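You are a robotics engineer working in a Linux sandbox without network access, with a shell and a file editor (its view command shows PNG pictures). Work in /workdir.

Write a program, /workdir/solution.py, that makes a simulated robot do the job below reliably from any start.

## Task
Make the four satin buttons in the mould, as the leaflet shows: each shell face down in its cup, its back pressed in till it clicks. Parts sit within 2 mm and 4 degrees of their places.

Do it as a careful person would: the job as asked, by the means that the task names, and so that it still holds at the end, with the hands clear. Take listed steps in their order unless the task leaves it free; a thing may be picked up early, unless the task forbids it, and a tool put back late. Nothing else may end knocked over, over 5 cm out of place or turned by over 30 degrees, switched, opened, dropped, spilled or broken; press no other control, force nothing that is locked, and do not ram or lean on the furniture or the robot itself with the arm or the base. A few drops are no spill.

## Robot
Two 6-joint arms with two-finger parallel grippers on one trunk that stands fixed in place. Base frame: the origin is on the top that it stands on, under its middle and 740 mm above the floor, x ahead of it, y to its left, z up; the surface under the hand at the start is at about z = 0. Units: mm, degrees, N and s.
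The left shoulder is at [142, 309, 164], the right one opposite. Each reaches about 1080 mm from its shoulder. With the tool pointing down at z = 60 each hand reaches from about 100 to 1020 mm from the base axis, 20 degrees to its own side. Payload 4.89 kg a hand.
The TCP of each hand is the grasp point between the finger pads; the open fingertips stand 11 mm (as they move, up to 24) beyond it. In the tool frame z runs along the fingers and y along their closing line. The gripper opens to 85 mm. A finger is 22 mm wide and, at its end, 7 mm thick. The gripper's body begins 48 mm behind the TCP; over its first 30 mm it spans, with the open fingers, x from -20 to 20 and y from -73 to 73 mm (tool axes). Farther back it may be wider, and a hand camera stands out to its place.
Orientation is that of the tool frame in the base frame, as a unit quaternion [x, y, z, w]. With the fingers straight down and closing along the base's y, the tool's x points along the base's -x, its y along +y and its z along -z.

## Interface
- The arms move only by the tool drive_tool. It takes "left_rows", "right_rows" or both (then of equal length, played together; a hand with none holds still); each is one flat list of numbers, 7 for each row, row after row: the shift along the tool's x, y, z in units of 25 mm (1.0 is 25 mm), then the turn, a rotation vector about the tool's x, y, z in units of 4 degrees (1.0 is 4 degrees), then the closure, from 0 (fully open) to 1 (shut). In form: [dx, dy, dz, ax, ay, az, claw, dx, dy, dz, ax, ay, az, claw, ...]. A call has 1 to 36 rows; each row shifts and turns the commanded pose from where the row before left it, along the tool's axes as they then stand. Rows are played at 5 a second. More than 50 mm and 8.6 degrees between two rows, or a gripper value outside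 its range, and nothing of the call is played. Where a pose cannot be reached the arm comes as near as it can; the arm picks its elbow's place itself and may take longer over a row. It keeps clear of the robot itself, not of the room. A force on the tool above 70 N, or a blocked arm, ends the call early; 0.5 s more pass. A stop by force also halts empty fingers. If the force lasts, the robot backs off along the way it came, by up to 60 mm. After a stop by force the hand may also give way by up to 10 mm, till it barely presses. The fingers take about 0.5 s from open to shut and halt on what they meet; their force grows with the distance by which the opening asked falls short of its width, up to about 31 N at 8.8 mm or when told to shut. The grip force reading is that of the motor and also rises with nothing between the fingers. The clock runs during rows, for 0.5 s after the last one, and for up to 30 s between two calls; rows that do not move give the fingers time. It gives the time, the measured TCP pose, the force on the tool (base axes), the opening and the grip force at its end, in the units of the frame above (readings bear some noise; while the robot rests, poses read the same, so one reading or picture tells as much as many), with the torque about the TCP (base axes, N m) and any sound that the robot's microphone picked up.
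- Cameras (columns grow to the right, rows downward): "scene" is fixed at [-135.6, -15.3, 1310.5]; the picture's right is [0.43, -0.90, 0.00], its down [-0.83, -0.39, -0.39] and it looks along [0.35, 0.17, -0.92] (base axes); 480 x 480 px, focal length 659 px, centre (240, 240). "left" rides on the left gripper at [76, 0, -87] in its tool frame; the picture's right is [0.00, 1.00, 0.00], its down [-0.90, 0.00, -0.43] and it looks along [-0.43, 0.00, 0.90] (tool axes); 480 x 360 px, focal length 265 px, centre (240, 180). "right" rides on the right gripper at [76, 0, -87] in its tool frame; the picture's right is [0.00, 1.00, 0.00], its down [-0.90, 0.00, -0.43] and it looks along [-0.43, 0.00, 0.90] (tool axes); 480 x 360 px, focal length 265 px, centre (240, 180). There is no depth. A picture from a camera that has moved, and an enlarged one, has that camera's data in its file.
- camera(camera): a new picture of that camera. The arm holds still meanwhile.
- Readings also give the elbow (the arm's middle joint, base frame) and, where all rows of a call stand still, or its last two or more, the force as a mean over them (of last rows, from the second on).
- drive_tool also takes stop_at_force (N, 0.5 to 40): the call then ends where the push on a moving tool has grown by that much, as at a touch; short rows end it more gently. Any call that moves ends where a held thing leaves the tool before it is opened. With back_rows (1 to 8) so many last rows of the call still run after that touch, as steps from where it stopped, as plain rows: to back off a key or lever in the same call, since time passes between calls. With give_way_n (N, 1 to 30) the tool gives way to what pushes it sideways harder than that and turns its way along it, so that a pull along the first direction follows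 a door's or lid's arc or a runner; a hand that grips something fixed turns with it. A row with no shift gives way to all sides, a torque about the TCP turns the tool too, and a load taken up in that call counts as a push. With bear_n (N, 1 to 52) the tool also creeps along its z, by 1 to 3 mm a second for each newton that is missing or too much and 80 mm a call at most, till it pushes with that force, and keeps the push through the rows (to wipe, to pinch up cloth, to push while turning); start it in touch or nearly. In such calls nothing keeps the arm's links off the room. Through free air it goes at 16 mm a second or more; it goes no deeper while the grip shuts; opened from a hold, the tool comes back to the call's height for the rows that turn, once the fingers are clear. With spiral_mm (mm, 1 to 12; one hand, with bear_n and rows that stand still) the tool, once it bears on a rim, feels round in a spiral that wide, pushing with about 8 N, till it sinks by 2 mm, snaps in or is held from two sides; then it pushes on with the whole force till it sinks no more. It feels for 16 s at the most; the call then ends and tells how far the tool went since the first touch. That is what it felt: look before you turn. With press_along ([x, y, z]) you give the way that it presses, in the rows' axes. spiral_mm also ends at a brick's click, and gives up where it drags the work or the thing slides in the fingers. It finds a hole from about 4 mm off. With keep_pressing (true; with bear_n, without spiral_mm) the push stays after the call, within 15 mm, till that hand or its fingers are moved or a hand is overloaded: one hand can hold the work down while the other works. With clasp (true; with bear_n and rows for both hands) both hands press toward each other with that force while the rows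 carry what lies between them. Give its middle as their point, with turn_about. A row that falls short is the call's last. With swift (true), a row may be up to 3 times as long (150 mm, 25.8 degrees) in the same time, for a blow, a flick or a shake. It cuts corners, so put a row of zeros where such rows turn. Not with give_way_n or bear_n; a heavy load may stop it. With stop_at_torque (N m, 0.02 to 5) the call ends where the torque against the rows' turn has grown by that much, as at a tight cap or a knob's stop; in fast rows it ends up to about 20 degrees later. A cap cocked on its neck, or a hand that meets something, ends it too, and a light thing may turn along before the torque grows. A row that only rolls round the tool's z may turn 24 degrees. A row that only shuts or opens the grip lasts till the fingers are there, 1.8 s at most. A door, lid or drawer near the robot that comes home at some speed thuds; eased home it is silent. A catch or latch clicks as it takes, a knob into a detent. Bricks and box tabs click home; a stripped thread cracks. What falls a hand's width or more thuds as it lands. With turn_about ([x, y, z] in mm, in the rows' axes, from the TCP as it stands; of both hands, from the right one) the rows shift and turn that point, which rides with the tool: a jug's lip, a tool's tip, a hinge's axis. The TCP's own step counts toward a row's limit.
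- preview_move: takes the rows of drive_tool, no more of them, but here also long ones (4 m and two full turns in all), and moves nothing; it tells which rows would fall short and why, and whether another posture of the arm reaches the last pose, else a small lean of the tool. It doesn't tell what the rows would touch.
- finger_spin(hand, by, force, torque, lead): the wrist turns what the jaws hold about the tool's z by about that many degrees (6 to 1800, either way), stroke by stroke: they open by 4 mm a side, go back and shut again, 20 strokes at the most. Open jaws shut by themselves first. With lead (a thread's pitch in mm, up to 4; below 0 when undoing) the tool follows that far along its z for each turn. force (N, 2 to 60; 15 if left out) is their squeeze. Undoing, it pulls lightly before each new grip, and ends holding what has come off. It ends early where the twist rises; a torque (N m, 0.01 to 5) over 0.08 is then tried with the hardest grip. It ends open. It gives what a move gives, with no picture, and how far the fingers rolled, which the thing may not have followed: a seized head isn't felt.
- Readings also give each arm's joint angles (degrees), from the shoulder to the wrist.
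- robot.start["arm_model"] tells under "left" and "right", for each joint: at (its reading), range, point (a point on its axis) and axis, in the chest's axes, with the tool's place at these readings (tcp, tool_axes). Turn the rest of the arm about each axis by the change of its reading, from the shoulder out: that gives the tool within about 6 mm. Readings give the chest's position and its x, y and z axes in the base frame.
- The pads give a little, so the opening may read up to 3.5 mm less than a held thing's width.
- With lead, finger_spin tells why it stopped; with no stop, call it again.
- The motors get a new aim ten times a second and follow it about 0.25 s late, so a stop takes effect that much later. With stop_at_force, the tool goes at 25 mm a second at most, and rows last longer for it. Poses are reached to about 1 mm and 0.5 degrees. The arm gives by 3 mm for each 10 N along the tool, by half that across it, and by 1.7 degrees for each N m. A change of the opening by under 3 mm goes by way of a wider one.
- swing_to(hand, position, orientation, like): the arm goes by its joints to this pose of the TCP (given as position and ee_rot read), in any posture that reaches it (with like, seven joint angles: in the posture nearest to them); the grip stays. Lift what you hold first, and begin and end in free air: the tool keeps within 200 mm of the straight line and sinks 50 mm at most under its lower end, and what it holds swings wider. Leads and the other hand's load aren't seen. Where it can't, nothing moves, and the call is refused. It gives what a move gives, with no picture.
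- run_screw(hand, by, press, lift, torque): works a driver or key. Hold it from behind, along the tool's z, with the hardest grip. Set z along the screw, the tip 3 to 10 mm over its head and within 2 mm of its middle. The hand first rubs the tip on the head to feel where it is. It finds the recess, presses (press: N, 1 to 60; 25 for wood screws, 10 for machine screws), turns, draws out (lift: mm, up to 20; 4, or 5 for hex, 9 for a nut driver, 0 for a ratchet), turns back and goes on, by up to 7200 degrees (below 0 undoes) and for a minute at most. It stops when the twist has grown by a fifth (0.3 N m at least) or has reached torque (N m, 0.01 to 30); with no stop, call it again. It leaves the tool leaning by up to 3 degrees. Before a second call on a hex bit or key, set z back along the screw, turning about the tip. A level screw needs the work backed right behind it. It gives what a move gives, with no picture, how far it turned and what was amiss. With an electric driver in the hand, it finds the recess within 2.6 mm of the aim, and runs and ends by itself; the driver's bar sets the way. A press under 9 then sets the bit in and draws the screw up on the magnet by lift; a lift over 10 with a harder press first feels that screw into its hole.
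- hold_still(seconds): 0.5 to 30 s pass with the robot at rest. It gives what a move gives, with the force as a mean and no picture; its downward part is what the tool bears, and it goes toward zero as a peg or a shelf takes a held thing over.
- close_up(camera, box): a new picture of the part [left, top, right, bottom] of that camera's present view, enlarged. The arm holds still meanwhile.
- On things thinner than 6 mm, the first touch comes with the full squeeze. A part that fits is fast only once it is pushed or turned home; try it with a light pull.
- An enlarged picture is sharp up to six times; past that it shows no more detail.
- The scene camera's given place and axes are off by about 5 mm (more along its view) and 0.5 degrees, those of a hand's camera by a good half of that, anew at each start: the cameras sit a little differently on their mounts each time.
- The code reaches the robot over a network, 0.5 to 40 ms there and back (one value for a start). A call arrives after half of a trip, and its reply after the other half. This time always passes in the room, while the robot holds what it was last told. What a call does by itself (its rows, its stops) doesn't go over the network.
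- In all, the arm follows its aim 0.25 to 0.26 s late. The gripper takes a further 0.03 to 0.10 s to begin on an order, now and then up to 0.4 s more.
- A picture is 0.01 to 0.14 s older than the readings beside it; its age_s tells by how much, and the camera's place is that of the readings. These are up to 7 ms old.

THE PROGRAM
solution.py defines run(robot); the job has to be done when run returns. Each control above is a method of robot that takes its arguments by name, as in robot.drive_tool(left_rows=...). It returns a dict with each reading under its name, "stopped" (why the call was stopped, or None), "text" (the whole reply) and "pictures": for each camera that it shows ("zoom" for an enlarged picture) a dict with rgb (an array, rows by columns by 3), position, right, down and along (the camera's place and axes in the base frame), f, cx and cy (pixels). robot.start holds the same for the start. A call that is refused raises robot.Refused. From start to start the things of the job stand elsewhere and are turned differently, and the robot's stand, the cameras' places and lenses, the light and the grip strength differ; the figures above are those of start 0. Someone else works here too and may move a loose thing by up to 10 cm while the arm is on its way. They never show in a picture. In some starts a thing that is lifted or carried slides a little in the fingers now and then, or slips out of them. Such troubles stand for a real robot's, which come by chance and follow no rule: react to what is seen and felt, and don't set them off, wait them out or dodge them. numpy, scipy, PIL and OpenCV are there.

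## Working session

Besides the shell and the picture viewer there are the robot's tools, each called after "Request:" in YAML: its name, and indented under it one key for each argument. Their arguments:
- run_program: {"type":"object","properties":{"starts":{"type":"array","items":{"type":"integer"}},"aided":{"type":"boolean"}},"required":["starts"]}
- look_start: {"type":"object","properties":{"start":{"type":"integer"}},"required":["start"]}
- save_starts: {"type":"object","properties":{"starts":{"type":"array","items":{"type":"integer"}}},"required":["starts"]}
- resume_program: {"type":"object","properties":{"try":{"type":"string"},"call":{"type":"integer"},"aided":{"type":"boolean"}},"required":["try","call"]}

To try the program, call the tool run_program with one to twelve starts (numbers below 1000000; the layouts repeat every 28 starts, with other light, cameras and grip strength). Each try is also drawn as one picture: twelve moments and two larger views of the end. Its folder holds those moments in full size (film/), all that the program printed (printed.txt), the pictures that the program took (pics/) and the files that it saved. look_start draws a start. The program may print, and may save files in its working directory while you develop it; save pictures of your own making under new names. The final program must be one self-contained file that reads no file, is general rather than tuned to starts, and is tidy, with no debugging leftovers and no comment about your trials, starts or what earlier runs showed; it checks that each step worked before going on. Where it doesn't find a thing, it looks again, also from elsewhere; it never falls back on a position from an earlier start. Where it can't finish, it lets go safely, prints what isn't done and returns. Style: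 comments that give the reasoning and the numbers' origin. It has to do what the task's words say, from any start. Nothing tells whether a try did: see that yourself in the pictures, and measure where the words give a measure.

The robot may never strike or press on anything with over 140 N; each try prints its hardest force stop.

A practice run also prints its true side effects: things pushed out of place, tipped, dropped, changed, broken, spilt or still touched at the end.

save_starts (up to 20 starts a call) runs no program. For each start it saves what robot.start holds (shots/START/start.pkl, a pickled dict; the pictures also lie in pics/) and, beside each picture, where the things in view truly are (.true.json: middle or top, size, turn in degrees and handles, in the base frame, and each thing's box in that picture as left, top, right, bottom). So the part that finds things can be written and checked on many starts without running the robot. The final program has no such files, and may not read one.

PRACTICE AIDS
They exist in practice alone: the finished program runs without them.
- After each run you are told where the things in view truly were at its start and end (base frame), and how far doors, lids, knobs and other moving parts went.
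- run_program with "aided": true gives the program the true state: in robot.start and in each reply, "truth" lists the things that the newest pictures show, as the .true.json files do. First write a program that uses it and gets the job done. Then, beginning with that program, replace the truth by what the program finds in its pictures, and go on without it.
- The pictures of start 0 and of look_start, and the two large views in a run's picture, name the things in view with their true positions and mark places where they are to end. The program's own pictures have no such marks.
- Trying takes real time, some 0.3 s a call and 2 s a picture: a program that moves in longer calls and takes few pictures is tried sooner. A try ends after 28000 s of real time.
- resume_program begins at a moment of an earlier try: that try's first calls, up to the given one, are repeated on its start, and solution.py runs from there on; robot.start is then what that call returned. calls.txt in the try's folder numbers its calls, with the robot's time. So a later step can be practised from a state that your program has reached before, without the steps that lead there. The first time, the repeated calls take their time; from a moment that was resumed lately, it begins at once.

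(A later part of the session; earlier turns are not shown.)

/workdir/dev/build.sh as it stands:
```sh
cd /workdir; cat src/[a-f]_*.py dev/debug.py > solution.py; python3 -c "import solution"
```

```bash
cd /workdir; ls runs/058_start311; cat runs/058_start311/printed.txt; head -c 1500 runs/058_start311/calls.txt; echo; grep -n -i "left the\|slip\|thud\|heard\|stopp" runs/058_start311/calls.txt | cut -c1-220 | head -60
```

```text
calls.txt
film
film.png
pics
printed.txt
solution.py
Trouble: a large back slipped out of the fingers
Trouble: a large back slipped out of the fingers
Four buttons are made.
1 1.3 s drive_tool
2 2.6 s drive_tool
3 10.5 s drive_tool
4 12.2 s drive_tool
5 16.5 s drive_tool
6 16.5 s preview_move
7 18.6 s drive_tool
8 18.7 s camera
9 18.7 s preview_move
10 20.8 s drive_tool
11 20.8 s camera
12 20.8 s preview_move
13 22.9 s drive_tool
14 22.9 s camera
15 23.7 s preview_move
16 27.0 s drive_tool
17 27.0 s camera
18 27.0 s preview_move
19 28.5 s drive_tool
20 28.5 s camera
21 28.5 s preview_move
22 34.0 s drive_tool
23 34.0 s camera
24 34.1 s preview_move
25 35.6 s drive_tool
26 35.6 s camera
27 35.8 s preview_move
28 39.1 s drive_tool
29 39.1 s camera
30 39.3 s close_up
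31 39.4 s close_up
32 39.4 s close_up
33 39.5 s close_up
34 39.5 s close_up
35 39.6 s close_up
36 39.6 s close_up
37 39.7 s close_up
38 39.9 s preview_move
39 42.6 s drive_tool
40 42.6 s close_up
41 44.3 s drive_tool
42 44.3 s close_up
43 45.5 s drive_tool
44 46.6 s drive_tool
45 47.7 s drive_tool
46 48.8 s drive_tool
47 49.9 s drive_tool
48 51.2 s drive_tool
49 52.7 s drive_tool
50 52.8 s preview_move
51 54.5 s drive_tool
52 55.6 s drive_tool
53 55.6 s close_up
54 56.8 s drive_tool
55 57.9 s drive_tool
56 59.0 s drive_tool
57 60.1 s drive_tool
58 61.0 s drive_tool
59 63.2 s drive_tool
60 64.3 s drive_tool
61 65.7 s drive_tool
62 67.0 s drive_tool
63 68.1 s drive_tool
64 69.2 s drive_tool
65 70.3 s drive_tool
66 72.1 s drive_tool
67 73.4 s drive_tool
68 73.4 s close_up
69 73.5 s preview_move
70 75.8 s drive_tool
71 75.8 s close_up
72 77.5 s drive_tool
73 77.5 s close_up
74 78.7 s drive_
```

View /workdir/runs/058_start311/film.png

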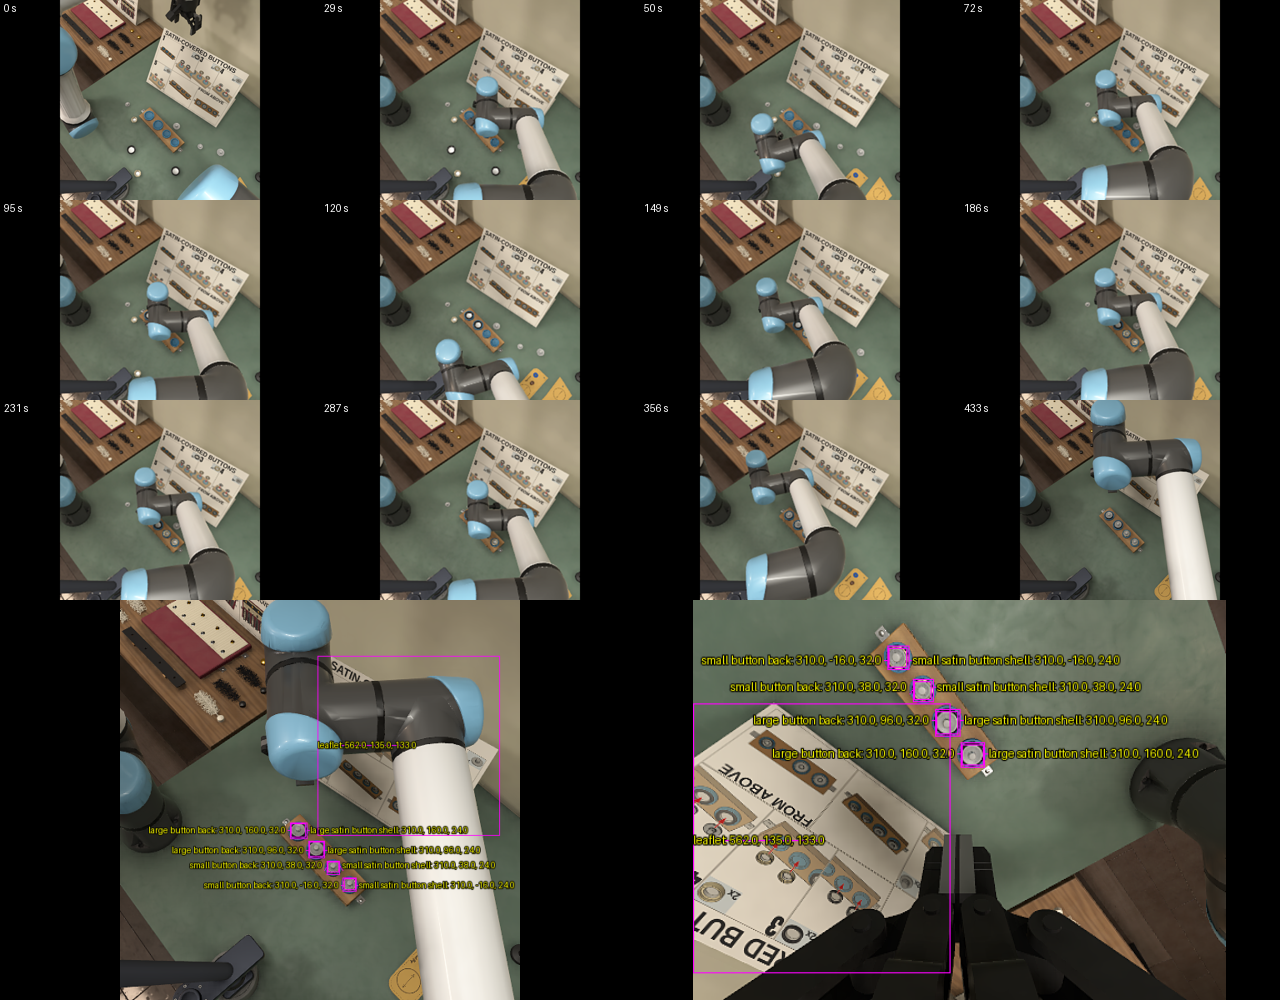

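Request:
run_program:
  starts: [312,313,314,315,316,317,318,319,320,321,322,323]

```text
start 312: the program ran to its end; ended at 387 s after 335 calls; force stops 0; side effects: none; picture: runs/059_start312/film.png
truly, at the start (base frame, mm): large satin button shell middle [256.0, 276.0, 6.0], turned 40.0 degrees; large satin button shell middle [119.0, 146.0, 6.0], turned 164.0 degrees; small satin button shell middle [71.0, 211.0, 6.0], turned -121.0 degrees; small satin button shell middle [265.0, -138.0, 6.0], turned -159.0 degrees; large button back middle [126.0, 21.0, 7.0], turned 88.0 degrees; large button back middle [389.0, 294.0, 7.0], turned -58.0 degrees; small button back middle [393.0, -106.0, 7.0], turned 173.0 degrees; small button back middle [226.0, -59.0, 7.0], turned 130.0 degrees; leaflet middle [545.0, -21.0, 133.0], turned -90.0 degrees; gold cuff button middle [595.0, 585.0, 6.0], turned 90.0 degrees; black ostrich plume middle [526.0, 622.0, 6.0], turned 179.0 degrees; black ostrich plume middle [448.0, 622.0, 6.0], turned -178.0 degrees; white ostrich plume middle [378.0, 622.0, 6.0], turned 177.0 degrees; cloth weight middle [480.0, -365.0, 15.0], turned 90.0 degrees; flap template middle [300.0, -245.0, 11.0], turned -178.0 degrees
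truly, at the end (base frame, mm): large satin button shell middle [310.0, 160.0, 24.0], turned 43.0 degrees; large satin button shell middle [310.0, 96.0, 24.0], turned 164.0 degrees; small satin button shell middle [310.0, -16.0, 24.0], turned -121.0 degrees; small satin button shell middle [310.0, 38.0, 24.0], turned -160.0 degrees; large button back middle [310.0, 96.0, 32.0], turned 88.0 degrees; large button back middle [310.0, 160.0, 32.0], turned -58.0 degrees; small button back middle [310.0, 38.0, 32.0], turned 178.0 degrees; small button back middle [310.0, -16.0, 32.0], turned 131.0 degrees; leaflet middle [545.0, -21.0, 133.0], turned -90.0 degrees
Four buttons are made.

start 313: the program ran to its end; ended at 431 s after 383 calls; force stops 0; side effects: none; picture: runs/059_start313/film.png
truly, at the start (base frame, mm): large satin button shell middle [386.0, 77.0, 6.0], turned 55.0 degrees; large satin button shell middle [141.0, -76.0, 6.0], turned 47.0 degrees; small satin button shell middle [474.0, 282.0, 6.0], turned 142.0 degrees; small satin button shell middle [417.0, 234.0, 6.0], turned 36.0 degrees; large button back middle [223.0, 116.0, 7.0], turned 11.0 degrees; large button back middle [236.0, 218.0, 7.0], turned -152.0 degrees; small button back middle [208.0, -22.0, 7.0], turned 117.0 degrees; small button back middle [340.0, 285.0, 7.0], turned 96.0 degrees; leaflet middle [534.0, -29.0, 133.0], turned -88.0 degrees; gold cuff button middle [595.0, 585.0, 6.0], turned 90.0 degrees; black ostrich plume middle [526.0, 622.0, 6.0], turned 179.0 degrees; black ostrich plume middle [448.0, 622.0, 6.0], turned -178.0 degrees; white ostrich plume middle [378.0, 622.0, 6.0], turned 177.0 degrees
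truly, at the end (base frame, mm): large satin button shell middle [310.0, 96.0, 24.0], turned 63.0 degrees; large satin button shell middle [310.0, 160.0, 24.0], turned 45.0 degrees; small satin button shell middle [310.0, 38.0, 24.0], turned 161.0 degrees; small satin button shell middle [310.0, -16.0, 24.0], turned 33.0 degrees; large button back middle [310.0, 96.0, 32.0], turned 10.0 degrees; large button back middle [310.0, 160.0, 32.0], turned -152.0 degrees; small button back middle [310.0, -16.0, 32.0], turned 114.0 degrees; small button back middle [310.0, 38.0, 32.0], turned 100.0 degrees; leaflet middle [624.0, -635.0, 133.0], turned -90.0 degrees; cloth weight middle [480.0, -515.0, 15.0], turned 90.0 degrees; cloth weight middle [480.0, -440.0, 15.0], turned 90.0 degrees; cloth weight middle [480.0, -590.0, 15.0], turned 90.0 degrees; leaflet middle [534.0, -29.0, 133.0], turned -88.0 degrees; cloth weight middle [480.0, -365.0, 15.0], turned 90.0 degrees
Trouble: a large back slipped out of the fingers
Four buttons are made.

start 314: the program ran to its end; ended at 375 s after 331 calls; force stops 0; side effects: none; picture: runs/059_start314/film.png
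truly, at the start (base frame, mm): large satin button shell middle [222.0, 195.0, 6.0], turned -69.0 degrees; large satin button shell middle [199.0, 67.0, 6.0], turned 59.0 degrees; small satin button shell middle [238.0, 302.0, 6.0], turned 84.0 degrees; small satin button shell middle [380.0, 214.0, 6.0], turned 164.0 degrees; large button back middle [242.0, -62.0, 7.0], turned -44.0 degrees; large button back middle [348.0, 268.0, 7.0], turned -101.0 degrees; small button back middle [103.0, -31.0, 7.0], turned -93.0 degrees; small button back middle [347.0, -103.0, 7.0], turned -142.0 degrees; leaflet middle [534.0, 30.0, 133.0], turned -84.0 degrees; gold cuff button middle [595.0, 585.0, 6.0], turned 90.0 degrees; black ostrich plume middle [526.0, 622.0, 6.0], turned 179.0 degrees; black ostrich plume middle [448.0, 622.0, 6.0], turned -178.0 degrees; leaflet middle [691.0, 880.0, 149.0], turned -90.0 degrees; flap template middle [300.0, -245.0, 11.0], turned -178.0 degrees
truly, at the end (base frame, mm): large satin button shell middle [310.0, 160.0, 24.0], turned -71.0 degrees; large satin button shell middle [310.0, 96.0, 24.0], turned 57.0 degrees; small satin button shell middle [310.0, 38.0, 24.0], turned 82.0 degrees; small satin button shell middle [310.0, -16.0, 24.0], turned -160.0 degrees; large button back middle [310.0, 160.0, 32.0], turned -45.0 degrees; large button back middle [310.0, 96.0, 32.0], turned -101.0 degrees; small button back middle [310.0, 38.0, 32.0], turned -92.0 degrees; small button back middle [310.0, -16.0, 32.0], turned -143.0 degrees; leaflet middle [534.0, 30.0, 133.0], turned -84.0 degrees
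Four buttons are made.

start 315: the program ran to its end; ended at 382 s after 353 calls; force stops 0; side effects: none; picture: runs/059_start315/film.png
truly, at the start (base frame, mm): large satin button shell middle [166.0, 150.0, 6.0], turned 42.0 degrees; small satin button shell middle [352.0, 320.0, 6.0], turned -73.0 degrees; small satin button shell middle [372.0, -52.0, 6.0], turned 135.0 degrees; large button back middle [206.0, 70.0, 7.0], turned 93.0 degrees; large button back middle [215.0, 217.0, 7.0], turned 77.0 degrees; small button back middle [209.0, -5.0, 7.0], turned 166.0 degrees; small button back middle [291.0, -90.0, 7.0], turned 138.0 degrees; leaflet middle [536.0, 142.0, 133.0], turned -91.0 degrees; gold cuff button middle [595.0, 635.0, 6.0], turned 90.0 degrees; black ostrich plume middle [526.0, 672.0, 6.0], turned 179.0 degrees; black ostrich plume middle [448.0, 672.0, 6.0], turned -178.0 degrees; white ostrich plume middle [378.0, 672.0, 6.0], turned 177.0 degrees; flap template middle [300.0, -195.0, 11.0], turned -178.0 degrees; leaflet middle [691.0, 930.0, 149.0], turned -90.0 degrees; cloth weight middle [480.0, -315.0, 15.0], turned 90.0 degrees
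truly, at the end (base frame, mm): large satin button shell middle [310.0, 146.0, 24.0], turned 44.0 degrees; large satin button shell middle [310.0, 210.0, 24.0], turned -171.0 degrees; small satin button shell middle [310.0, 34.0, 24.0], turned -71.0 degrees; small satin button shell middle [310.0, 88.0, 24.0], turned 132.0 degrees; large button back middle [310.0, 146.0, 32.0], turned 94.0 degrees; large button back middle [310.0, 210.0, 32.0], turned 75.0 degrees; small button back middle [310.0, 88.0, 32.0], turned 162.0 degrees; small button back middle [310.0, 34.0, 32.0], turned 137.0 degrees; leaflet middle [536.0, 142.0, 133.0], turned -91.0 degrees
Trouble: a large shell did not lie ready where it had been seen
Four buttons are made.

start 316: the program ran to its end; ended at 430 s after 381 calls; force stops 0; side effects: none; picture: runs/059_start316/film.png
truly, at the start (base frame, mm): large satin button shell middle [378.0, 280.0, 6.0], turned -31.0 degrees; small satin button shell middle [279.0, 426.0, 6.0], turned 152.0 degrees; small satin button shell middle [309.0, -5.0, 6.0], turned -102.0 degrees; large button back middle [233.0, 221.0, 7.0], turned 126.0 degrees; large button back middle [396.0, 69.0, 7.0], turned 92.0 degrees; small button back middle [391.0, 148.0, 7.0], turned -2.0 degrees; small button back middle [343.0, 446.0, 7.0], turned -37.0 degrees; leaflet middle [552.0, 87.0, 133.0], turned -97.0 degrees; white ostrich plume middle [378.0, 722.0, 6.0], turned 177.0 degrees; black ostrich plume middle [448.0, 722.0, 6.0], turned -178.0 degrees; flap template middle [300.0, -145.0, 11.0], turned -178.0 degrees; black ostrich plume middle [526.0, 722.0, 6.0], turned 179.0 degrees; gold cuff button middle [595.0, 685.0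, 6.0], turned 90.0 degrees; collar template middle [315.0, -250.0, 11.0], turned 2.0 degrees; cloth weight middle [480.0, -265.0, 15.0], turned 90.0 degrees
truly, at the end (base frame, mm): large satin button shell middle [310.0, 196.0, 24.0], turned -167.0 degrees; large satin button shell middle [310.0, 260.0, 24.0], turned -20.0 degrees; small satin button shell middle [310.0, 84.0, 24.0], turned 150.0 degrees; small satin button shell middle [310.0, 138.0, 24.0], turned -110.0 degrees; large button back middle [310.0, 260.0, 32.0], turned 129.0 degrees; large button back middle [310.0, 196.0, 32.0], turned 99.0 degrees; small button back middle [310.0, 138.0, 32.0], turned -3.0 degrees; small button back middle [310.0, 84.0, 32.0], turned -40.0 degrees; leaflet middle [624.0, -535.0, 133.0], turned -90.0 degrees; cloth weight middle [480.0, -490.0, 15.0], turned 90.0 degrees; cloth weight middle [480.0, -415.0, 15.0], turned 90.0 degrees; leaflet middle [552.0, 87.0, 133.0], turned -97.0 degrees; cloth weight middle [480.0, -340.0, 15.0], turned 90.0 degrees
Trouble: a large back did not lie ready where it had been seen
Four buttons are made.

start 317: the program ran to its end; ended at 384 s after 333 calls; force stops 0; side effects: none; picture: runs/059_start317/film.png
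truly, at the start (base frame, mm): large satin button shell middle [248.0, 378.0, 6.0], turned -57.0 degrees; small satin button shell middle [198.0, 125.0, 6.0], turned -66.0 degrees; small satin button shell middle [370.0, 197.0, 6.0], turned 74.0 degrees; large button back middle [145.0, 29.0, 7.0], turned -173.0 degrees; large button back middle [213.0, 0.0, 7.0], turned 117.0 degrees; small button back middle [391.0, -8.0, 7.0], turned 77.0 degrees; small button back middle [258.0, 262.0, 7.0], turned -87.0 degrees; gold cuff button middle [595.0, 585.0, 6.0], turned 90.0 degrees; black ostrich plume middle [526.0, 622.0, 6.0], turned 179.0 degrees; leaflet middle [534.0, 195.0, 133.0], turned -92.0 degrees; black ostrich plume middle [448.0, 622.0, 6.0], turned -178.0 degrees; leaflet middle [691.0, 880.0, 149.0], turned -90.0 degrees; flap template middle [300.0, -245.0, 11.0], turned -178.0 degrees
truly, at the end (base frame, mm): large satin button shell middle [310.0, 160.0, 24.0], turned -57.0 degrees; large satin button shell middle [310.0, 96.0, 24.0], turned -20.0 degrees; small satin button shell middle [310.0, 38.0, 24.0], turned -62.0 degrees; small satin button shell middle [310.0, -16.0, 24.0], turned 76.0 degrees; large button back middle [310.0, 160.0, 32.0], turned -173.0 degrees; large button back middle [310.0, 96.0, 32.0], turned 115.0 degrees; small button back middle [310.0, 38.0, 32.0], turned 87.0 degrees; small button back middle [310.0, -16.0, 32.0], turned -85.0 degrees; leaflet middle [534.0, 195.0, 133.0], turned -92.0 degrees
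Four buttons are made.

start 318: the program ran to its end; ended at 375 s after 333 calls; force stops 0; side effects: none; picture: runs/059_start318/film.png
truly, at the start (base frame, mm): large satin button shell middle [150.0, 310.0, 6.0], turned 17.0 degrees; large satin button shell middle [399.0, 223.0, 6.0], turned -165.0 degrees; small satin button shell middle [382.0, 394.0, 6.0], turned -104.0 degrees; small satin button shell middle [207.0, 400.0, 6.0], turned 119.0 degrees; large button back middle [180.0, 94.0, 7.0], turned -131.0 degrees; large button back middle [254.0, -22.0, 7.0], turned 135.0 degrees; small button back middle [234.0, 128.0, 7.0], turned 33.0 degrees; small button back middle [263.0, 326.0, 7.0], turned -31.0 degrees; leaflet middle [555.0, 123.0, 133.0], turned -91.0 degrees; white ostrich plume middle [378.0, 672.0, 6.0], turned 177.0 degrees; black ostrich plume middle [448.0, 672.0, 6.0], turned -178.0 degrees; black ostrich plume middle [526.0, 672.0, 6.0], turned 179.0 degrees; flap template middle [300.0, -195.0, 11.0], turned -178.0 degrees; cloth weight middle [480.0, -315.0, 15.0], turned 90.0 degrees; gold cuff button middle [595.0, 635.0, 6.0], turned 90.0 degrees; collar template middle [315.0, -300.0, 11.0], turned 2.0 degrees
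truly, at the end (base frame, mm): large satin button shell middle [310.0, 146.0, 24.0], turned 16.0 degrees; large satin button shell middle [310.0, 210.0, 24.0], turned -165.0 degrees; small satin button shell middle [310.0, 88.0, 24.0], turned -101.0 degrees; small satin button shell middle [310.0, 34.0, 24.0], turned 120.0 degrees; large button back middle [310.0, 210.0, 32.0], turned -129.0 degrees; large button back middle [310.0, 146.0, 32.0], turned 136.0 degrees; small button back middle [310.0, 88.0, 32.0], turned 30.0 degrees; small button back middle [310.0, 34.0, 32.0], turned -30.0 degrees; leaflet middle [555.0, 123.0, 133.0], turned -91.0 degrees
Four buttons are made.

start 319: the program ran to its end; ended at 383 s after 335 calls; force stops 0; side effects: none; picture: runs/059_start319/film.png
truly, at the start (base frame, mm): large satin button shell middle [297.0, -106.0, 6.0], turned -168.0 degrees; large satin button shell middle [405.0, 81.0, 6.0], turned 78.0 degrees; small satin button shell middle [93.0, 167.0, 6.0], turned -32.0 degrees; small satin button shell middle [404.0, -107.0, 6.0], turned -91.0 degrees; large button back middle [200.0, 58.0, 7.0], turned 78.0 degrees; large button back middle [323.0, 319.0, 7.0], turned 174.0 degrees; small button back middle [86.0, -51.0, 7.0], turned -77.0 degrees; small button back middle [368.0, 185.0, 7.0], turned 99.0 degrees; leaflet middle [553.0, 117.0, 133.0], turned -94.0 degrees; cloth weight middle [480.0, -365.0, 15.0], turned 90.0 degrees; gold cuff button middle [595.0, 585.0, 6.0], turned 90.0 degrees; flap template middle [300.0, -245.0, 11.0], turned -178.0 degrees; black ostrich plume middle [526.0, 622.0, 6.0], turned 179.0 degrees
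truly, at the end (base frame, mm): large satin button shell middle [310.0, 160.0, 24.0], turned -171.0 degrees; large satin button shell middle [310.0, 96.0, 24.0], turned 80.0 degrees; small satin button shell middle [310.0, -16.0, 24.0], turned -31.0 degrees; small satin button shell middle [310.0, 38.0, 24.0], turned -111.0 degrees; large button back middle [310.0, 160.0, 32.0], turned 81.0 degrees; large button back middle [310.0, 96.0, 32.0], turned 176.0 degrees; small button back middle [310.0, 38.0, 32.0], turned -75.0 degrees; small button back middle [310.0, -16.0, 32.0], turned 102.0 degrees; leaflet middle [553.0, 117.0, 133.0], turned -94.0 degrees
Four buttons are made.

start 320: the program ran to its end; ended at 373 s after 339 calls; force stops 0; side effects: none; picture: runs/059_start320/film.png
truly, at the start (base frame, mm): large satin button shell middle [225.0, 202.0, 6.0], turned -180.0 degrees; large satin button shell middle [168.0, 119.0, 6.0], turned 126.0 degrees; small satin button shell middle [329.0, 389.0, 6.0], turned 101.0 degrees; small satin button shell middle [386.0, 67.0, 6.0], turned -170.0 degrees; large button back middle [277.0, -90.0, 7.0], turned 109.0 degrees; large button back middle [75.0, 207.0, 7.0], turned -5.0 degrees; small button back middle [225.0, 117.0, 7.0], turned -159.0 degrees; small button back middle [316.0, -149.0, 7.0], turned 85.0 degrees; leaflet middle [535.0, 88.0, 133.0], turned -89.0 degrees; black ostrich plume middle [448.0, 622.0, 6.0], turned -178.0 degrees; white ostrich plume middle [378.0, 622.0, 6.0], turned 177.0 degrees; black ostrich plume middle [526.0, 622.0, 6.0], turned 179.0 degrees; gold cuff button middle [595.0, 585.0, 6.0], turned 90.0 degrees; leaflet middle [691.0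, 880.0, 149.0], turned -90.0 degrees; flap template middle [300.0, -245.0, 11.0], turned -178.0 degrees
truly, at the end (base frame, mm): large satin button shell middle [310.0, 96.0, 24.0], turned 179.0 degrees; large satin button shell middle [310.0, 160.0, 24.0], turned 127.0 degrees; small satin button shell middle [310.0, -16.0, 24.0], turned 98.0 degrees; small satin button shell middle [310.0, 38.0, 24.0], turned -174.0 degrees; large button back middle [310.0, 160.0, 32.0], turned 108.0 degrees; large button back middle [310.0, 96.0, 32.0], turned -11.0 degrees; small button back middle [310.0, -16.0, 32.0], turned -159.0 degrees; small button back middle [310.0, 38.0, 32.0], turned 80.0 degrees; leaflet middle [535.0, 88.0, 133.0], turned -89.0 degrees
Four buttons are made.

start 321: the program ran to its end; ended at 385 s after 330 calls; force stops 0; side effects: none; picture: runs/059_start321/film.png
truly, at the start (base frame, mm): large satin button shell middle [326.0, 274.0, 6.0], turned -133.0 degrees; large satin button shell middle [271.0, -132.0, 6.0], turned 71.0 degrees; small satin button shell middle [471.0, -160.0, 6.0], turned -173.0 degrees; large button back middle [232.0, 29.0, 7.0], turned -101.0 degrees; large button back middle [227.0, 208.0, 7.0], turned 109.0 degrees; small button back middle [377.0, 130.0, 7.0], turned 1.0 degrees; small button back middle [374.0, 40.0, 7.0], turned 59.0 degrees; leaflet middle [554.0, 170.0, 133.0], turned -103.0 degrees; white ostrich plume middle [378.0, 622.0, 6.0], turned 177.0 degrees; black ostrich plume middle [448.0, 622.0, 6.0], turned -178.0 degrees; black ostrich plume middle [526.0, 622.0, 6.0], turned 179.0 degrees; gold cuff button middle [595.0, 585.0, 6.0], turned 90.0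 degrees; flap template middle [300.0, -245.0, 11.0], turned -178.0 degrees
truly, at the end (base frame, mm): large satin button shell middle [310.0, 96.0, 24.0], turned -136.0 degrees; large satin button shell middle [310.0, 160.0, 24.0], turned 68.0 degrees; small satin button shell middle [310.0, -16.0, 24.0], turned 75.0 degrees; small satin button shell middle [310.0, 38.0, 24.0], turned -172.0 degrees; large button back middle [310.0, 160.0, 32.0], turned -100.0 degrees; large button back middle [310.0, 96.0, 32.0], turned 107.0 degrees; small button back middle [310.0, -16.0, 32.0], turned 3.0 degrees; small button back middle [310.0, 38.0, 32.0], turned 53.0 degrees; leaflet middle [554.0, 170.0, 133.0], turned -103.0 degrees
Four buttons are made.

start 322: the program ran to its end; ended at 384 s after 353 calls; force stops 0; side effects: none; picture: runs/059_start322/film.png
truly, at the start (base frame, mm): large satin button shell middle [83.0, 144.0, 6.0], turned -58.0 degrees; large satin button shell middle [114.0, 67.0, 6.0], turned -26.0 degrees; small satin button shell middle [331.0, 375.0, 6.0], turned -120.0 degrees; small satin button shell middle [140.0, -120.0, 6.0], turned -62.0 degrees; large button back middle [155.0, -14.0, 7.0], turned -155.0 degrees; large button back middle [113.0, 227.0, 7.0], turned 87.0 degrees; small button back middle [320.0, -12.0, 7.0], turned -143.0 degrees; small button back middle [210.0, -49.0, 7.0], turned 72.0 degrees; leaflet middle [482.0, 179.0, 133.0], turned -90.0 degrees; black ostrich plume middle [398.0, 672.0, 6.0], turned -178.0 degrees; white ostrich plume middle [328.0, 672.0, 6.0], turned 177.0 degrees; black ostrich plume middle [476.0, 672.0, 6.0], turned 179.0 degrees; gold cuff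 button middle [545.0, 635.0, 6.0], turned 90.0 degrees; flap template middle [250.0, -195.0, 11.0], turned -178.0 degrees; cloth weight middle [430.0, -315.0, 15.0], turned 90.0 degrees
truly, at the end (base frame, mm): large satin button shell middle [260.0, 146.0, 24.0], turned -56.0 degrees; large satin button shell middle [260.0, 210.0, 24.0], turned -28.0 degrees; small satin button shell middle [260.0, 34.0, 24.0], turned -120.0 degrees; small satin button shell middle [260.0, 88.0, 24.0], turned -65.0 degrees; large button back middle [260.0, 210.0, 32.0], turned -158.0 degrees; large button back middle [260.0, 146.0, 32.0], turned 90.0 degrees; small button back middle [260.0, 88.0, 32.0], turned -144.0 degrees; small button back middle [260.0, 34.0, 32.0], turned 73.0 degrees; leaflet middle [482.0, 179.0, 133.0], turned -90.0 degrees
Trouble: a large back did not lie ready where it had been seen
Four buttons are made.

start 323: the program ran to its end; ended at 383 s after 336 calls; force stops 0; side effects: none; picture: runs/059_start323/film.png
truly, at the start (base frame, mm): large satin button shell middle [217.0, 188.0, 6.0], turned -74.0 degrees; large satin button shell middle [175.0, 58.0, 6.0], turned 69.0 degrees; small satin button shell middle [368.0, 356.0, 6.0], turned -102.0 degrees; small satin button shell middle [195.0, 251.0, 6.0], turned -21.0 degrees; large button back middle [367.0, -3.0, 7.0], turned -114.0 degrees; large button back middle [137.0, 166.0, 7.0], turned 77.0 degrees; small button back middle [285.0, -38.0, 7.0], turned 17.0 degrees; small button back middle [243.0, 45.0, 7.0], turned 26.0 degrees; leaflet middle [512.0, 173.0, 133.0], turned -90.0 degrees; flap template middle [300.0, -145.0, 11.0], turned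 -178.0 degrees; cloth weight middle [480.0, -265.0, 15.0], turned 90.0 degrees; white ostrich plume middle [378.0, 722.0, 6.0], turned 177.0 degrees; black ostrich plume middle [448.0, 722.0, 6.0], turned -178.0 degrees; collar template middle [315.0, -250.0, 11.0], turned 2.0 degrees; black ostrich plume middle [526.0, 722.0, 6.0], turned 179.0 degrees; gold cuff button middle [595.0, 685.0, 6.0], turned 90.0 degrees
truly, at the end (base frame, mm): large satin button shell middle [310.0, 260.0, 24.0], turned -72.0 degrees; large satin button shell middle [310.0, 196.0, 24.0], turned 70.0 degrees; small satin button shell middle [310.0, 84.0, 24.0], turned -84.0 degrees; small satin button shell middle [310.0, 138.0, 24.0], turned -21.0 degrees; large button back middle [310.0, 260.0, 32.0], turned -111.0 degrees; large button back middle [310.0, 196.0, 32.0], turned 75.0 degrees; small button back middle [310.0, 138.0, 32.0], turned 16.0 degrees; small button back middle [310.0, 84.0, 32.0], turned 24.0 degrees; leaflet middle [512.0, 173.0, 133.0], turned -90.0 degrees
Four buttons are made.
```

Request:
run_program:
  starts: [324,325,326,327]

```text
start 324: the program ran to its end; ended at 376 s after 339 calls; force stops 0; side effects: none; picture: runs/060_start324/film.png
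truly, at the start (base frame, mm): large satin button shell middle [322.0, 285.0, 6.0], turned 65.0 degrees; small satin button shell middle [268.0, 351.0, 6.0], turned 174.0 degrees; small satin button shell middle [263.0, -111.0, 6.0], turned -61.0 degrees; large button back middle [40.0, 156.0, 7.0], turned 7.0 degrees; large button back middle [95.0, -15.0, 7.0], turned 46.0 degrees; small button back middle [174.0, 71.0, 7.0], turned 140.0 degrees; small button back middle [311.0, -44.0, 7.0], turned 54.0 degrees; leaflet middle [516.0, 154.0, 133.0], turned -93.0 degrees; gold cuff button middle [545.0, 635.0, 6.0], turned 90.0 degrees; black ostrich plume middle [476.0, 672.0, 6.0], turned 179.0 degrees; black ostrich plume middle [398.0, 672.0, 6.0], turned -178.0 degrees; leaflet middle [641.0, 930.0, 149.0], turned -90.0 degrees; flap template middle [250.0, -195.0, 11.0], turned -178.0 degrees
truly, at the end (base frame, mm): large satin button shell middle [260.0, 210.0, 24.0], turned 66.0 degrees; large satin button shell middle [260.0, 146.0, 24.0], turned -121.0 degrees; small satin button shell middle [260.0, 34.0, 24.0], turned 169.0 degrees; small satin button shell middle [260.0, 88.0, 24.0], turned -60.0 degrees; large button back middle [260.0, 146.0, 32.0], turned 4.0 degrees; large button back middle [260.0, 210.0, 32.0], turned 47.0 degrees; small button back middle [260.0, 34.0, 32.0], turned 139.0 degrees; small button back middle [260.0, 88.0, 32.0], turned 26.0 degrees; leaflet middle [516.0, 154.0, 133.0], turned -93.0 degrees
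Four buttons are made.

start 325: the program ran to its end; ended at 383 s after 338 calls; force stops 0; side effects: none; picture: runs/060_start325/film.png
truly, at the start (base frame, mm): large satin button shell middle [387.0, 124.0, 6.0], turned 85.0 degrees; large satin button shell middle [372.0, -166.0, 6.0], turned -32.0 degrees; small satin button shell middle [372.0, 31.0, 6.0], turned -160.0 degrees; small satin button shell middle [192.0, -65.0, 6.0], turned 109.0 degrees; large button back middle [246.0, -77.0, 7.0], turned 84.0 degrees; large button back middle [358.0, 289.0, 7.0], turned -156.0 degrees; small button back middle [356.0, -75.0, 7.0], turned 152.0 degrees; small button back middle [109.0, -73.0, 7.0], turned 170.0 degrees; leaflet middle [541.0, 104.0, 133.0], turned -86.0 degrees; cloth weight middle [480.0, -365.0, 15.0], turned 90.0 degrees; flap template middle [300.0, -245.0, 11.0], turned -178.0 degrees; gold cuff button middle [595.0, 585.0, 6.0], turned 90.0 degrees; cloth weight middle [480.0, -440.0, 15.0], turned 90.0 degrees; collar template middle [315.0, -350.0, 11.0], turned 2.0 degrees
truly, at the end (base frame, mm): large satin button shell middle [310.0, 96.0, 24.0], turned 90.0 degrees; large satin button shell middle [310.0, 160.0, 24.0], turned -34.0 degrees; small satin button shell middle [310.0, -16.0, 24.0], turned -125.0 degrees; small satin button shell middle [310.0, 38.0, 24.0], turned 126.0 degrees; large button back middle [310.0, 160.0, 32.0], turned 85.0 degrees; large button back middle [310.0, 96.0, 32.0], turned -156.0 degrees; small button back middle [310.0, -16.0, 32.0], turned 148.0 degrees; small button back middle [310.0, 38.0, 32.0], turned 169.0 degrees; leaflet middle [541.0, 104.0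, 133.0], turned -86.0 degrees
Four buttons are made.

start 326: the program ran to its end; ended at 396 s after 360 calls; force stops 0; side effects: none; picture: runs/060_start326/film.png
truly, at the start (base frame, mm): large satin button shell middle [188.0, 345.0, 6.0], turned 59.0 degrees; large satin button shell middle [129.0, 69.0, 6.0], turned 142.0 degrees; small satin button shell middle [115.0, 237.0, 6.0], turned -76.0 degrees; small satin button shell middle [149.0, -145.0, 6.0], turned 172.0 degrees; large button back middle [405.0, 158.0, 7.0], turned -49.0 degrees; large button back middle [349.0, 341.0, 7.0], turned -64.0 degrees; small button back middle [144.0, -33.0, 7.0], turned -146.0 degrees; small button back middle [221.0, 280.0, 7.0], turned 122.0 degrees; white ostrich plume middle [378.0, 672.0, 6.0], turned 177.0 degrees; leaflet middle [559.0, 72.0, 133.0], turned -92.0 degrees; black ostrich plume middle [448.0, 672.0, 6.0], turned -178.0 degrees; black ostrich plume middle [526.0, 672.0, 6.0], turned 179.0 degrees; flap template middle [300.0, -195.0, 11.0], turned -178.0 degrees; gold cuff button middle [595.0, 635.0, 6.0], turned 90.0 degrees; leaflet middle [691.0, 930.0, 149.0], turned -90.0 degrees
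truly, at the end (base frame, mm): large satin button shell middle [310.0, 210.0, 24.0], turned 58.0 degrees; large satin button shell middle [310.0, 146.0, 24.0], turned 142.0 degrees; small satin button shell middle [310.0, 34.0, 24.0], turned -72.0 degrees; small satin button shell middle [310.0, 88.0, 24.0], turned 172.0 degrees; large button back middle [310.0, 210.0, 32.0], turned -51.0 degrees; large button back middle [310.0, 146.0, 32.0], turned -63.0 degrees; small button back middle [310.0, 88.0, 32.0], turned -155.0 degrees; small button back middle [310.0, 34.0, 32.0], turned 122.0 degrees; leaflet middle [559.0, 72.0, 133.0], turned -92.0 degrees
Trouble: a small back did not lie ready where it had been seen
Four buttons are made.

start 327: the program ran to its end; ended at 395 s after 343 calls; force stops 0; side effects: none; picture: runs/060_start327/film.png
truly, at the start (base frame, mm): large satin button shell middle [182.0, 79.0, 6.0], turned -91.0 degrees; large satin button shell middle [205.0, 175.0, 6.0], turned -105.0 degrees; small satin button shell middle [308.0, 335.0, 6.0], turned 61.0 degrees; small satin button shell middle [385.0, 64.0, 6.0], turned 76.0 degrees; large button back middle [253.0, -55.0, 7.0], turned 35.0 degrees; large button back middle [379.0, 147.0, 7.0], turned -93.0 degrees; small button back middle [145.0, 1.0, 7.0], turned 149.0 degrees; small button back middle [266.0, 11.0, 7.0], turned -27.0 degrees; leaflet middle [565.0, 119.0, 133.0], turned -103.0 degrees; gold cuff button middle [595.0, 685.0, 6.0], turned 90.0 degrees; black ostrich plume middle [526.0, 722.0, 6.0], turned 179.0 degrees; black ostrich plume middle [448.0, 722.0, 6.0], turned -178.0 degrees; white ostrich plume middle [378.0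, 722.0, 6.0], turned 177.0 degrees; flap template middle [300.0, -145.0, 11.0], turned -178.0 degrees; cloth weight middle [480.0, -265.0, 15.0], turned 90.0 degrees; collar template middle [315.0, -250.0, 11.0], turned 2.0 degrees
truly, at the end (base frame, mm): large satin button shell middle [310.0, 196.0, 24.0], turned -89.0 degrees; large satin button shell middle [310.0, 260.0, 24.0], turned -102.0 degrees; small satin button shell middle [310.0, 84.0, 24.0], turned 60.0 degrees; small satin button shell middle [310.0, 138.0, 24.0], turned 68.0 degrees; large button back middle [310.0, 260.0, 32.0], turned 34.0 degrees; large button back middle [310.0, 196.0, 32.0], turned -91.0 degrees; small button back middle [310.0, 138.0, 32.0], turned 148.0 degrees; small button back middle [310.0, 84.0, 32.0], turned -25.0 degrees; leaflet middle [565.0, 119.0, 133.0], turned -103.0 degrees
Trouble: a small back did not lie ready where it had been seen
Four buttons are made.
```

```bash
cd /workdir; ls runs/058_start311/pics | wc -l; ls runs/058_start311/pics | tr '\n' ' ' | head -c 3000; echo; cat dev/debug.py; cat dev/sheet.py
```

```text
148
000_left.json 000_left.png 000_right.json 000_right.png 000_scene.json 000_scene.png 010_right.json 010_right.png 013_right.json 013_right.png 017_right.json 017_right.png 020_right.json 020_right.png 024_right.json 024_right.png 028_right.json 028_right.png 031_right.json 031_right.png 035_right.json 035_right.png 036_zoom.json 036_zoom.png 037_zoom.json 037_zoom.png 038_zoom.json 038_zoom.png 039_zoom.json 039_zoom.png 040_zoom.json 040_zoom.png 041_zoom.json 041_zoom.png 042_zoom.json 042_zoom.png 043_zoom.json 043_zoom.png 046_zoom.json 046_zoom.png 049_zoom.json 049_zoom.png 062_zoom.json 062_zoom.png 080_zoom.json 080_zoom.png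 083_zoom.json 083_zoom.png 086_zoom.json 086_zoom.png 099_zoom.json 099_zoom.png 117_zoom.json 117_zoom.png 120_zoom.json 120_zoom.png 122_zoom.json 122_zoom.png 135_zoom.json 135_zoom.png 151_zoom.json 151_zoom.png 155_zoom.json 155_zoom.png 157_zoom.json 157_zoom.png 168_zoom.json 168_zoom.png 185_zoom.json 185_zoom.png 188_zoom.json 188_zoom.png 191_zoom.json 191_zoom.png 206_right.json 206_right.png 207_zoom.json 207_zoom.png 208_zoom.json 208_zoom.png 209_zoom.json 209_zoom.png 212_right.json 212_right.png 213_zoom.json 213_zoom.png 214_zoom.json 214_zoom.png 215_zoom.json 215_zoom.png 219_right.json 219_right.png 220_zoom.json 220_zoom.png 223_zoom.json 223_zoom.png 225_zoom.json 225_zoom.png 256_zoom.json 256_zoom.png 259_zoom.json 259_zoom.png 261_zoom.json 261_zoom.png 277_right.json 277_right.png 278_zoom.json 278_zoom.png 279_zoom.json 279_zoom.png 280_zoom.json 280_zoom.png 283_right.json 283_right.png 284_zoom.json 284_zoom.png 285_zoom.json 285_zoom.png 288_right.json 288_right.png 289_zoom.json 289_zoom.png 292_zoom.json 292_zoom.png 294_zoom.json 294_zoom.png 326_zoom.json 326_zoom.png 329_zoom.json 329_zoom.png 331_zoom.json 331_zoom.png 360_zoom.json 360_zoom.png 363_zoom.json 363_zoom.png 365_zoom.json 365_zoom.png 396_zoom.json 396_zoom.png 407_zoom.json 407_zoom.png 417_zoom.json 417_zoom.png 428_zoom.json 428_zoom.png 438_zoom.json 438_zoom.png 


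LAST = {}


def dbg(*a):
    with open("log.txt", "a") as f:
        print(f"[{LAST.get('n', 0)}]", *a, file=f)


def truth(hand, foot, within=25):
    return [(t["name"][:5] + t["name"][-6:], t["centre"], t.get("tilt")) for t in LAST.get("truth") or []
            if "centre" in t and "button" in t["name"] and distance(t["centre"], foot) < within]


def held_truth(hand, kind, hold):
    """True middle of the held part, from where it is thought to be, in tool axes."""
    middle = hand.position + hand.axes @ hold + (5.5 if kind in SHELLS else 7) * UP
    found = [t for t in LAST.get("truth") or [] if "centre" in t and t["name"].startswith(kind.name[:5])
             and t["name"].endswith(kind.name[-4:])]
    t = min(found, key=lambda t: np.linalg.norm(t["centre"] - middle), default=None)
    return t and ("true", ((t["centre"] - middle) @ hand.axes).round(1).tolist(), t.get("tilt"))


class Spy:
    def __init__(self, robot):
        self.robot, self.start, self.Refused = robot, robot.start, robot.Refused

    def __getattr__(self, name):
        def call(**k):
            reply = getattr(self.robot, name)(**k)
            LAST["n"] = LAST.get("n", 0) + 1
            if reply.get("pictures"):
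                LAST["truth"], LAST["fresh"] = reply.get("truth"), True
            with open("moves.txt", "a") as f:
                side = "left" if "left_rows" in k else "right"
                extra = [l[:160] for l in reply["text"].splitlines() if not l.startswith(("left", "right", "chest", "time_s"))]
                print(LAST["n"], name, len(k.get(side + "_rows", [])) // 7, *[reply.get(side + q) for q in ("_position", "_wrist_force", "_grip_width", "_grasp_force")], reply.get("time_s"), extra, file=f)
            return reply
        return call


plain_view = Hand.view


def spy_view(self, picture):
    view = plain_view(self, picture)
    if LAST.get("fresh"):
        LAST["fresh"] = False
        import pickle
        with open("views.pkl", "ab") as f:
            pickle.dump((LAST["n"], self.name, view.gripper, self.mount, self.grey, LAST.get("truth"),
                         {k: v for k, v in picture.items() if k != "rgb"},
                         cv2.imencode(".jpg", picture["rgb"], [cv2.IMWRITE_JPEG_QUALITY, 97, cv2.IMWRITE_JPEG_SAMPLING_FACTOR, cv2.IMWRITE_JPEG_SAMPLING_FACTOR_444])[1]), f)
    return view


Hand.view = spy_view
plain_run = run


def run(robot):
    plain_run(Spy(robot))
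import sys,glob,os
from PIL import Image, ImageDraw
def sheet(fs,out,cols=3,w=480,h=None):
    ims=[Image.open(f).convert('RGB') for f in fs]
    ims=[i.resize((w,int(i.height*w/i.width))) if i.width!=w else i for i in ims]
    h=h or max(i.height for i in ims)
    rows=(len(ims)+cols-1)//cols
    im=Image.new('RGB',(w*cols,h*rows))
    for k,(f,i) in enumerate(zip(fs,ims)):
        ImageDraw.Draw(i).text((3,3),os.path.basename(f),fill='yellow')
        im.paste(i,((k%cols)*w,(k//cols)*h))
    im.save(out)
if __name__=='__main__':
    run=sys.argv[1]; a=sys.argv[2]; cols=int(sys.argv[3]) if len(sys.argv)>3 else 3; w=int(sys.argv[4]) if len(sys.argv)>4 else 480
    d=glob.glob(f'runs/{run}*')[0]
    fs=sorted(glob.glob(d+'/pics/*.png'))
    ids=[]
    for t in a.split(','):
        if '-' in t: x,y=t.split('-'); ids+=list(range(int(x),int(y)+1))
        else: ids.append(int(t))
    fs=[f for i in ids for f in fs if int(os.path.basename(f).split('_')[0])==i]
    sheet(fs,'view/s.png',cols,w)
```

```bash
cd /workdir; sh dev/build.sh; echo ok
```

```text
ok
```

Request:
run_program:
  starts: [300,311,313]
  aided: true

```text
start 300: the program ran to its end; ended at 377 s after 343 calls; force stops 0; side effects: none; picture: runs/061_start300/film.png
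truly, at the start (base frame, mm): large satin button shell middle [403.0, 230.0, 6.0], turned 147.0 degrees; large satin button shell middle [231.0, 54.0, 6.0], turned -105.0 degrees; small satin button shell middle [198.0, 175.0, 6.0], turned -72.0 degrees; small satin button shell middle [131.0, 137.0, 6.0], turned -121.0 degrees; large button back middle [207.0, -46.0, 7.0], turned 93.0 degrees; small button back middle [155.0, 48.0, 7.0], turned -132.0 degrees; small button back middle [411.0, 133.0, 7.0], turned -56.0 degrees; gold cuff button middle [595.0, 585.0, 6.0], turned 90.0 degrees; leaflet middle [546.0, 143.0, 133.0], turned -91.0 degrees; black ostrich plume middle [526.0, 622.0, 6.0], turned 179.0 degrees; black ostrich plume middle [448.0, 622.0, 6.0], turned -178.0 degrees; white ostrich plume middle [378.0, 622.0, 6.0], turned 177.0 degrees; cloth weight middle [480.0, -365.0, 15.0], turned 90.0 degrees
truly, at the end (base frame, mm): large satin button shell middle [310.0, 160.0, 24.0], turned 158.0 degrees; large satin button shell middle [310.0, 96.0, 24.0], turned -104.0 degrees; small satin button shell middle [310.0, 38.0, 24.0], turned -67.0 degrees; small satin button shell middle [310.0, -16.0, 24.0], turned -116.0 degrees; large button back middle [310.0, 96.0, 32.0], turned -65.0 degrees; large button back middle [310.0, 160.0, 32.0], turned 94.0 degrees; small button back middle [310.0, 38.0, 32.0], turned -130.0 degrees; small button back middle [310.0, -16.0, 32.0], turned -53.0 degrees; leaflet middle [546.0, 143.0, 133.0], turned -91.0 degrees
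Four buttons are made.

start 311: the program ran to its end; ended at 423 s after 393 calls; force stops 0; side effects: none; picture: runs/061_start311/film.png
truly, at the start (base frame, mm): large satin button shell middle [146.0, 91.0, 6.0], turned -70.0 degrees; large satin button shell middle [229.0, -108.0, 6.0], turned 34.0 degrees; small satin button shell middle [247.0, 196.0, 6.0], turned 39.0 degrees; small satin button shell middle [102.0, -8.0, 6.0], turned -84.0 degrees; large button back middle [436.0, -182.0, 7.0], turned 5.0 degrees; large button back middle [376.0, 39.0, 7.0], turned -136.0 degrees; small button back middle [388.0, -103.0, 7.0], turned 134.0 degrees; small button back middle [275.0, 284.0, 7.0], turned -175.0 degrees; leaflet middle [562.0, 135.0, 133.0], turned -79.0 degrees; cloth weight middle [480.0, -365.0, 15.0], turned 90.0 degrees; cloth weight middle [480.0, -440.0, 15.0], turned 90.0 degrees; cloth weight middle [480.0, -515.0, 15.0], turned 90.0 degrees
truly, at the end (base frame, mm): large satin button shell middle [310.0, 96.0, 24.0], turned -75.0 degrees; large satin button shell middle [310.0, 160.0, 24.0], turned 37.0 degrees; small satin button shell middle [310.0, -16.0, 24.0], turned 38.0 degrees; small satin button shell middle [310.0, 38.0, 24.0], turned -85.0 degrees; large button back middle [310.0, 160.0, 32.0], turned 1.0 degrees; large button back middle [310.0, 96.0, 32.0], turned -139.0 degrees; small button back middle [310.0, 38.0, 32.0], turned 128.0 degrees; small button back middle [310.0, -16.0, 32.0], turned -177.0 degrees; leaflet middle [562.0, 135.0, 133.0], turned -79.0 degrees
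Trouble: the right hand's move was stopped in row 5 (right hand): the held thing left the tool
Trouble: the right hand's move was stopped in row 5 (right hand): the held thing left the tool
Four buttons are made.

start 313: the program ran to its end; ended at 451 s after 411 calls; force stops 0; side effects: none; picture: runs/061_start313/film.png
truly, at the start (base frame, mm): large satin button shell middle [386.0, 77.0, 6.0], turned 55.0 degrees; large satin button shell middle [141.0, -76.0, 6.0], turned 47.0 degrees; small satin button shell middle [474.0, 282.0, 6.0], turned 142.0 degrees; small satin button shell middle [417.0, 234.0, 6.0], turned 36.0 degrees; large button back middle [223.0, 116.0, 7.0], turned 11.0 degrees; large button back middle [236.0, 218.0, 7.0], turned -152.0 degrees; small button back middle [208.0, -22.0, 7.0], turned 117.0 degrees; small button back middle [340.0, 285.0, 7.0], turned 96.0 degrees; leaflet middle [534.0, -29.0, 133.0], turned -88.0 degrees; gold cuff button middle [595.0, 585.0, 6.0], turned 90.0 degrees; black ostrich plume middle [526.0, 622.0, 6.0], turned 179.0 degrees; black ostrich plume middle [448.0, 622.0, 6.0], turned -178.0 degrees; white ostrich plume middle [378.0, 622.0, 6.0], turned 177.0 degrees
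truly, at the end (base frame, mm): large satin button shell middle [310.0, 96.0, 24.0], turned 65.0 degrees; large satin button shell middle [310.0, 160.0, 24.0], turned 46.0 degrees; small satin button shell middle [310.0, 39.0, 24.0], turned 163.0 degrees; small satin button shell middle [310.0, -16.0, 24.0], turned 40.0 degrees; large button back middle [310.0, 96.0, 32.0], turned 9.0 degrees; large button back middle [310.0, 160.0, 32.0], turned -150.0 degrees; small button back middle [310.0, -16.0, 32.0], turned 116.0 degrees; small button back middle [310.0, 39.0, 32.0], turned 97.0 degrees; leaflet middle [624.0, -635.0, 133.0], turned -90.0 degrees; cloth weight middle [480.0, -515.0, 15.0], turned 90.0 degrees; cloth weight middle [480.0, -440.0, 15.0], turned 90.0 degrees; cloth weight middle [480.0, -590.0, 15.0], turned 90.0 degrees; leaflet middle [534.0, -29.0, 133.0], turned -88.0 degrees; cloth weight middle [480.0, -365.0, 15.0], turned 90.0 degrees
Trouble: a small shell does not lie flat in its place
Four buttons are made.
```

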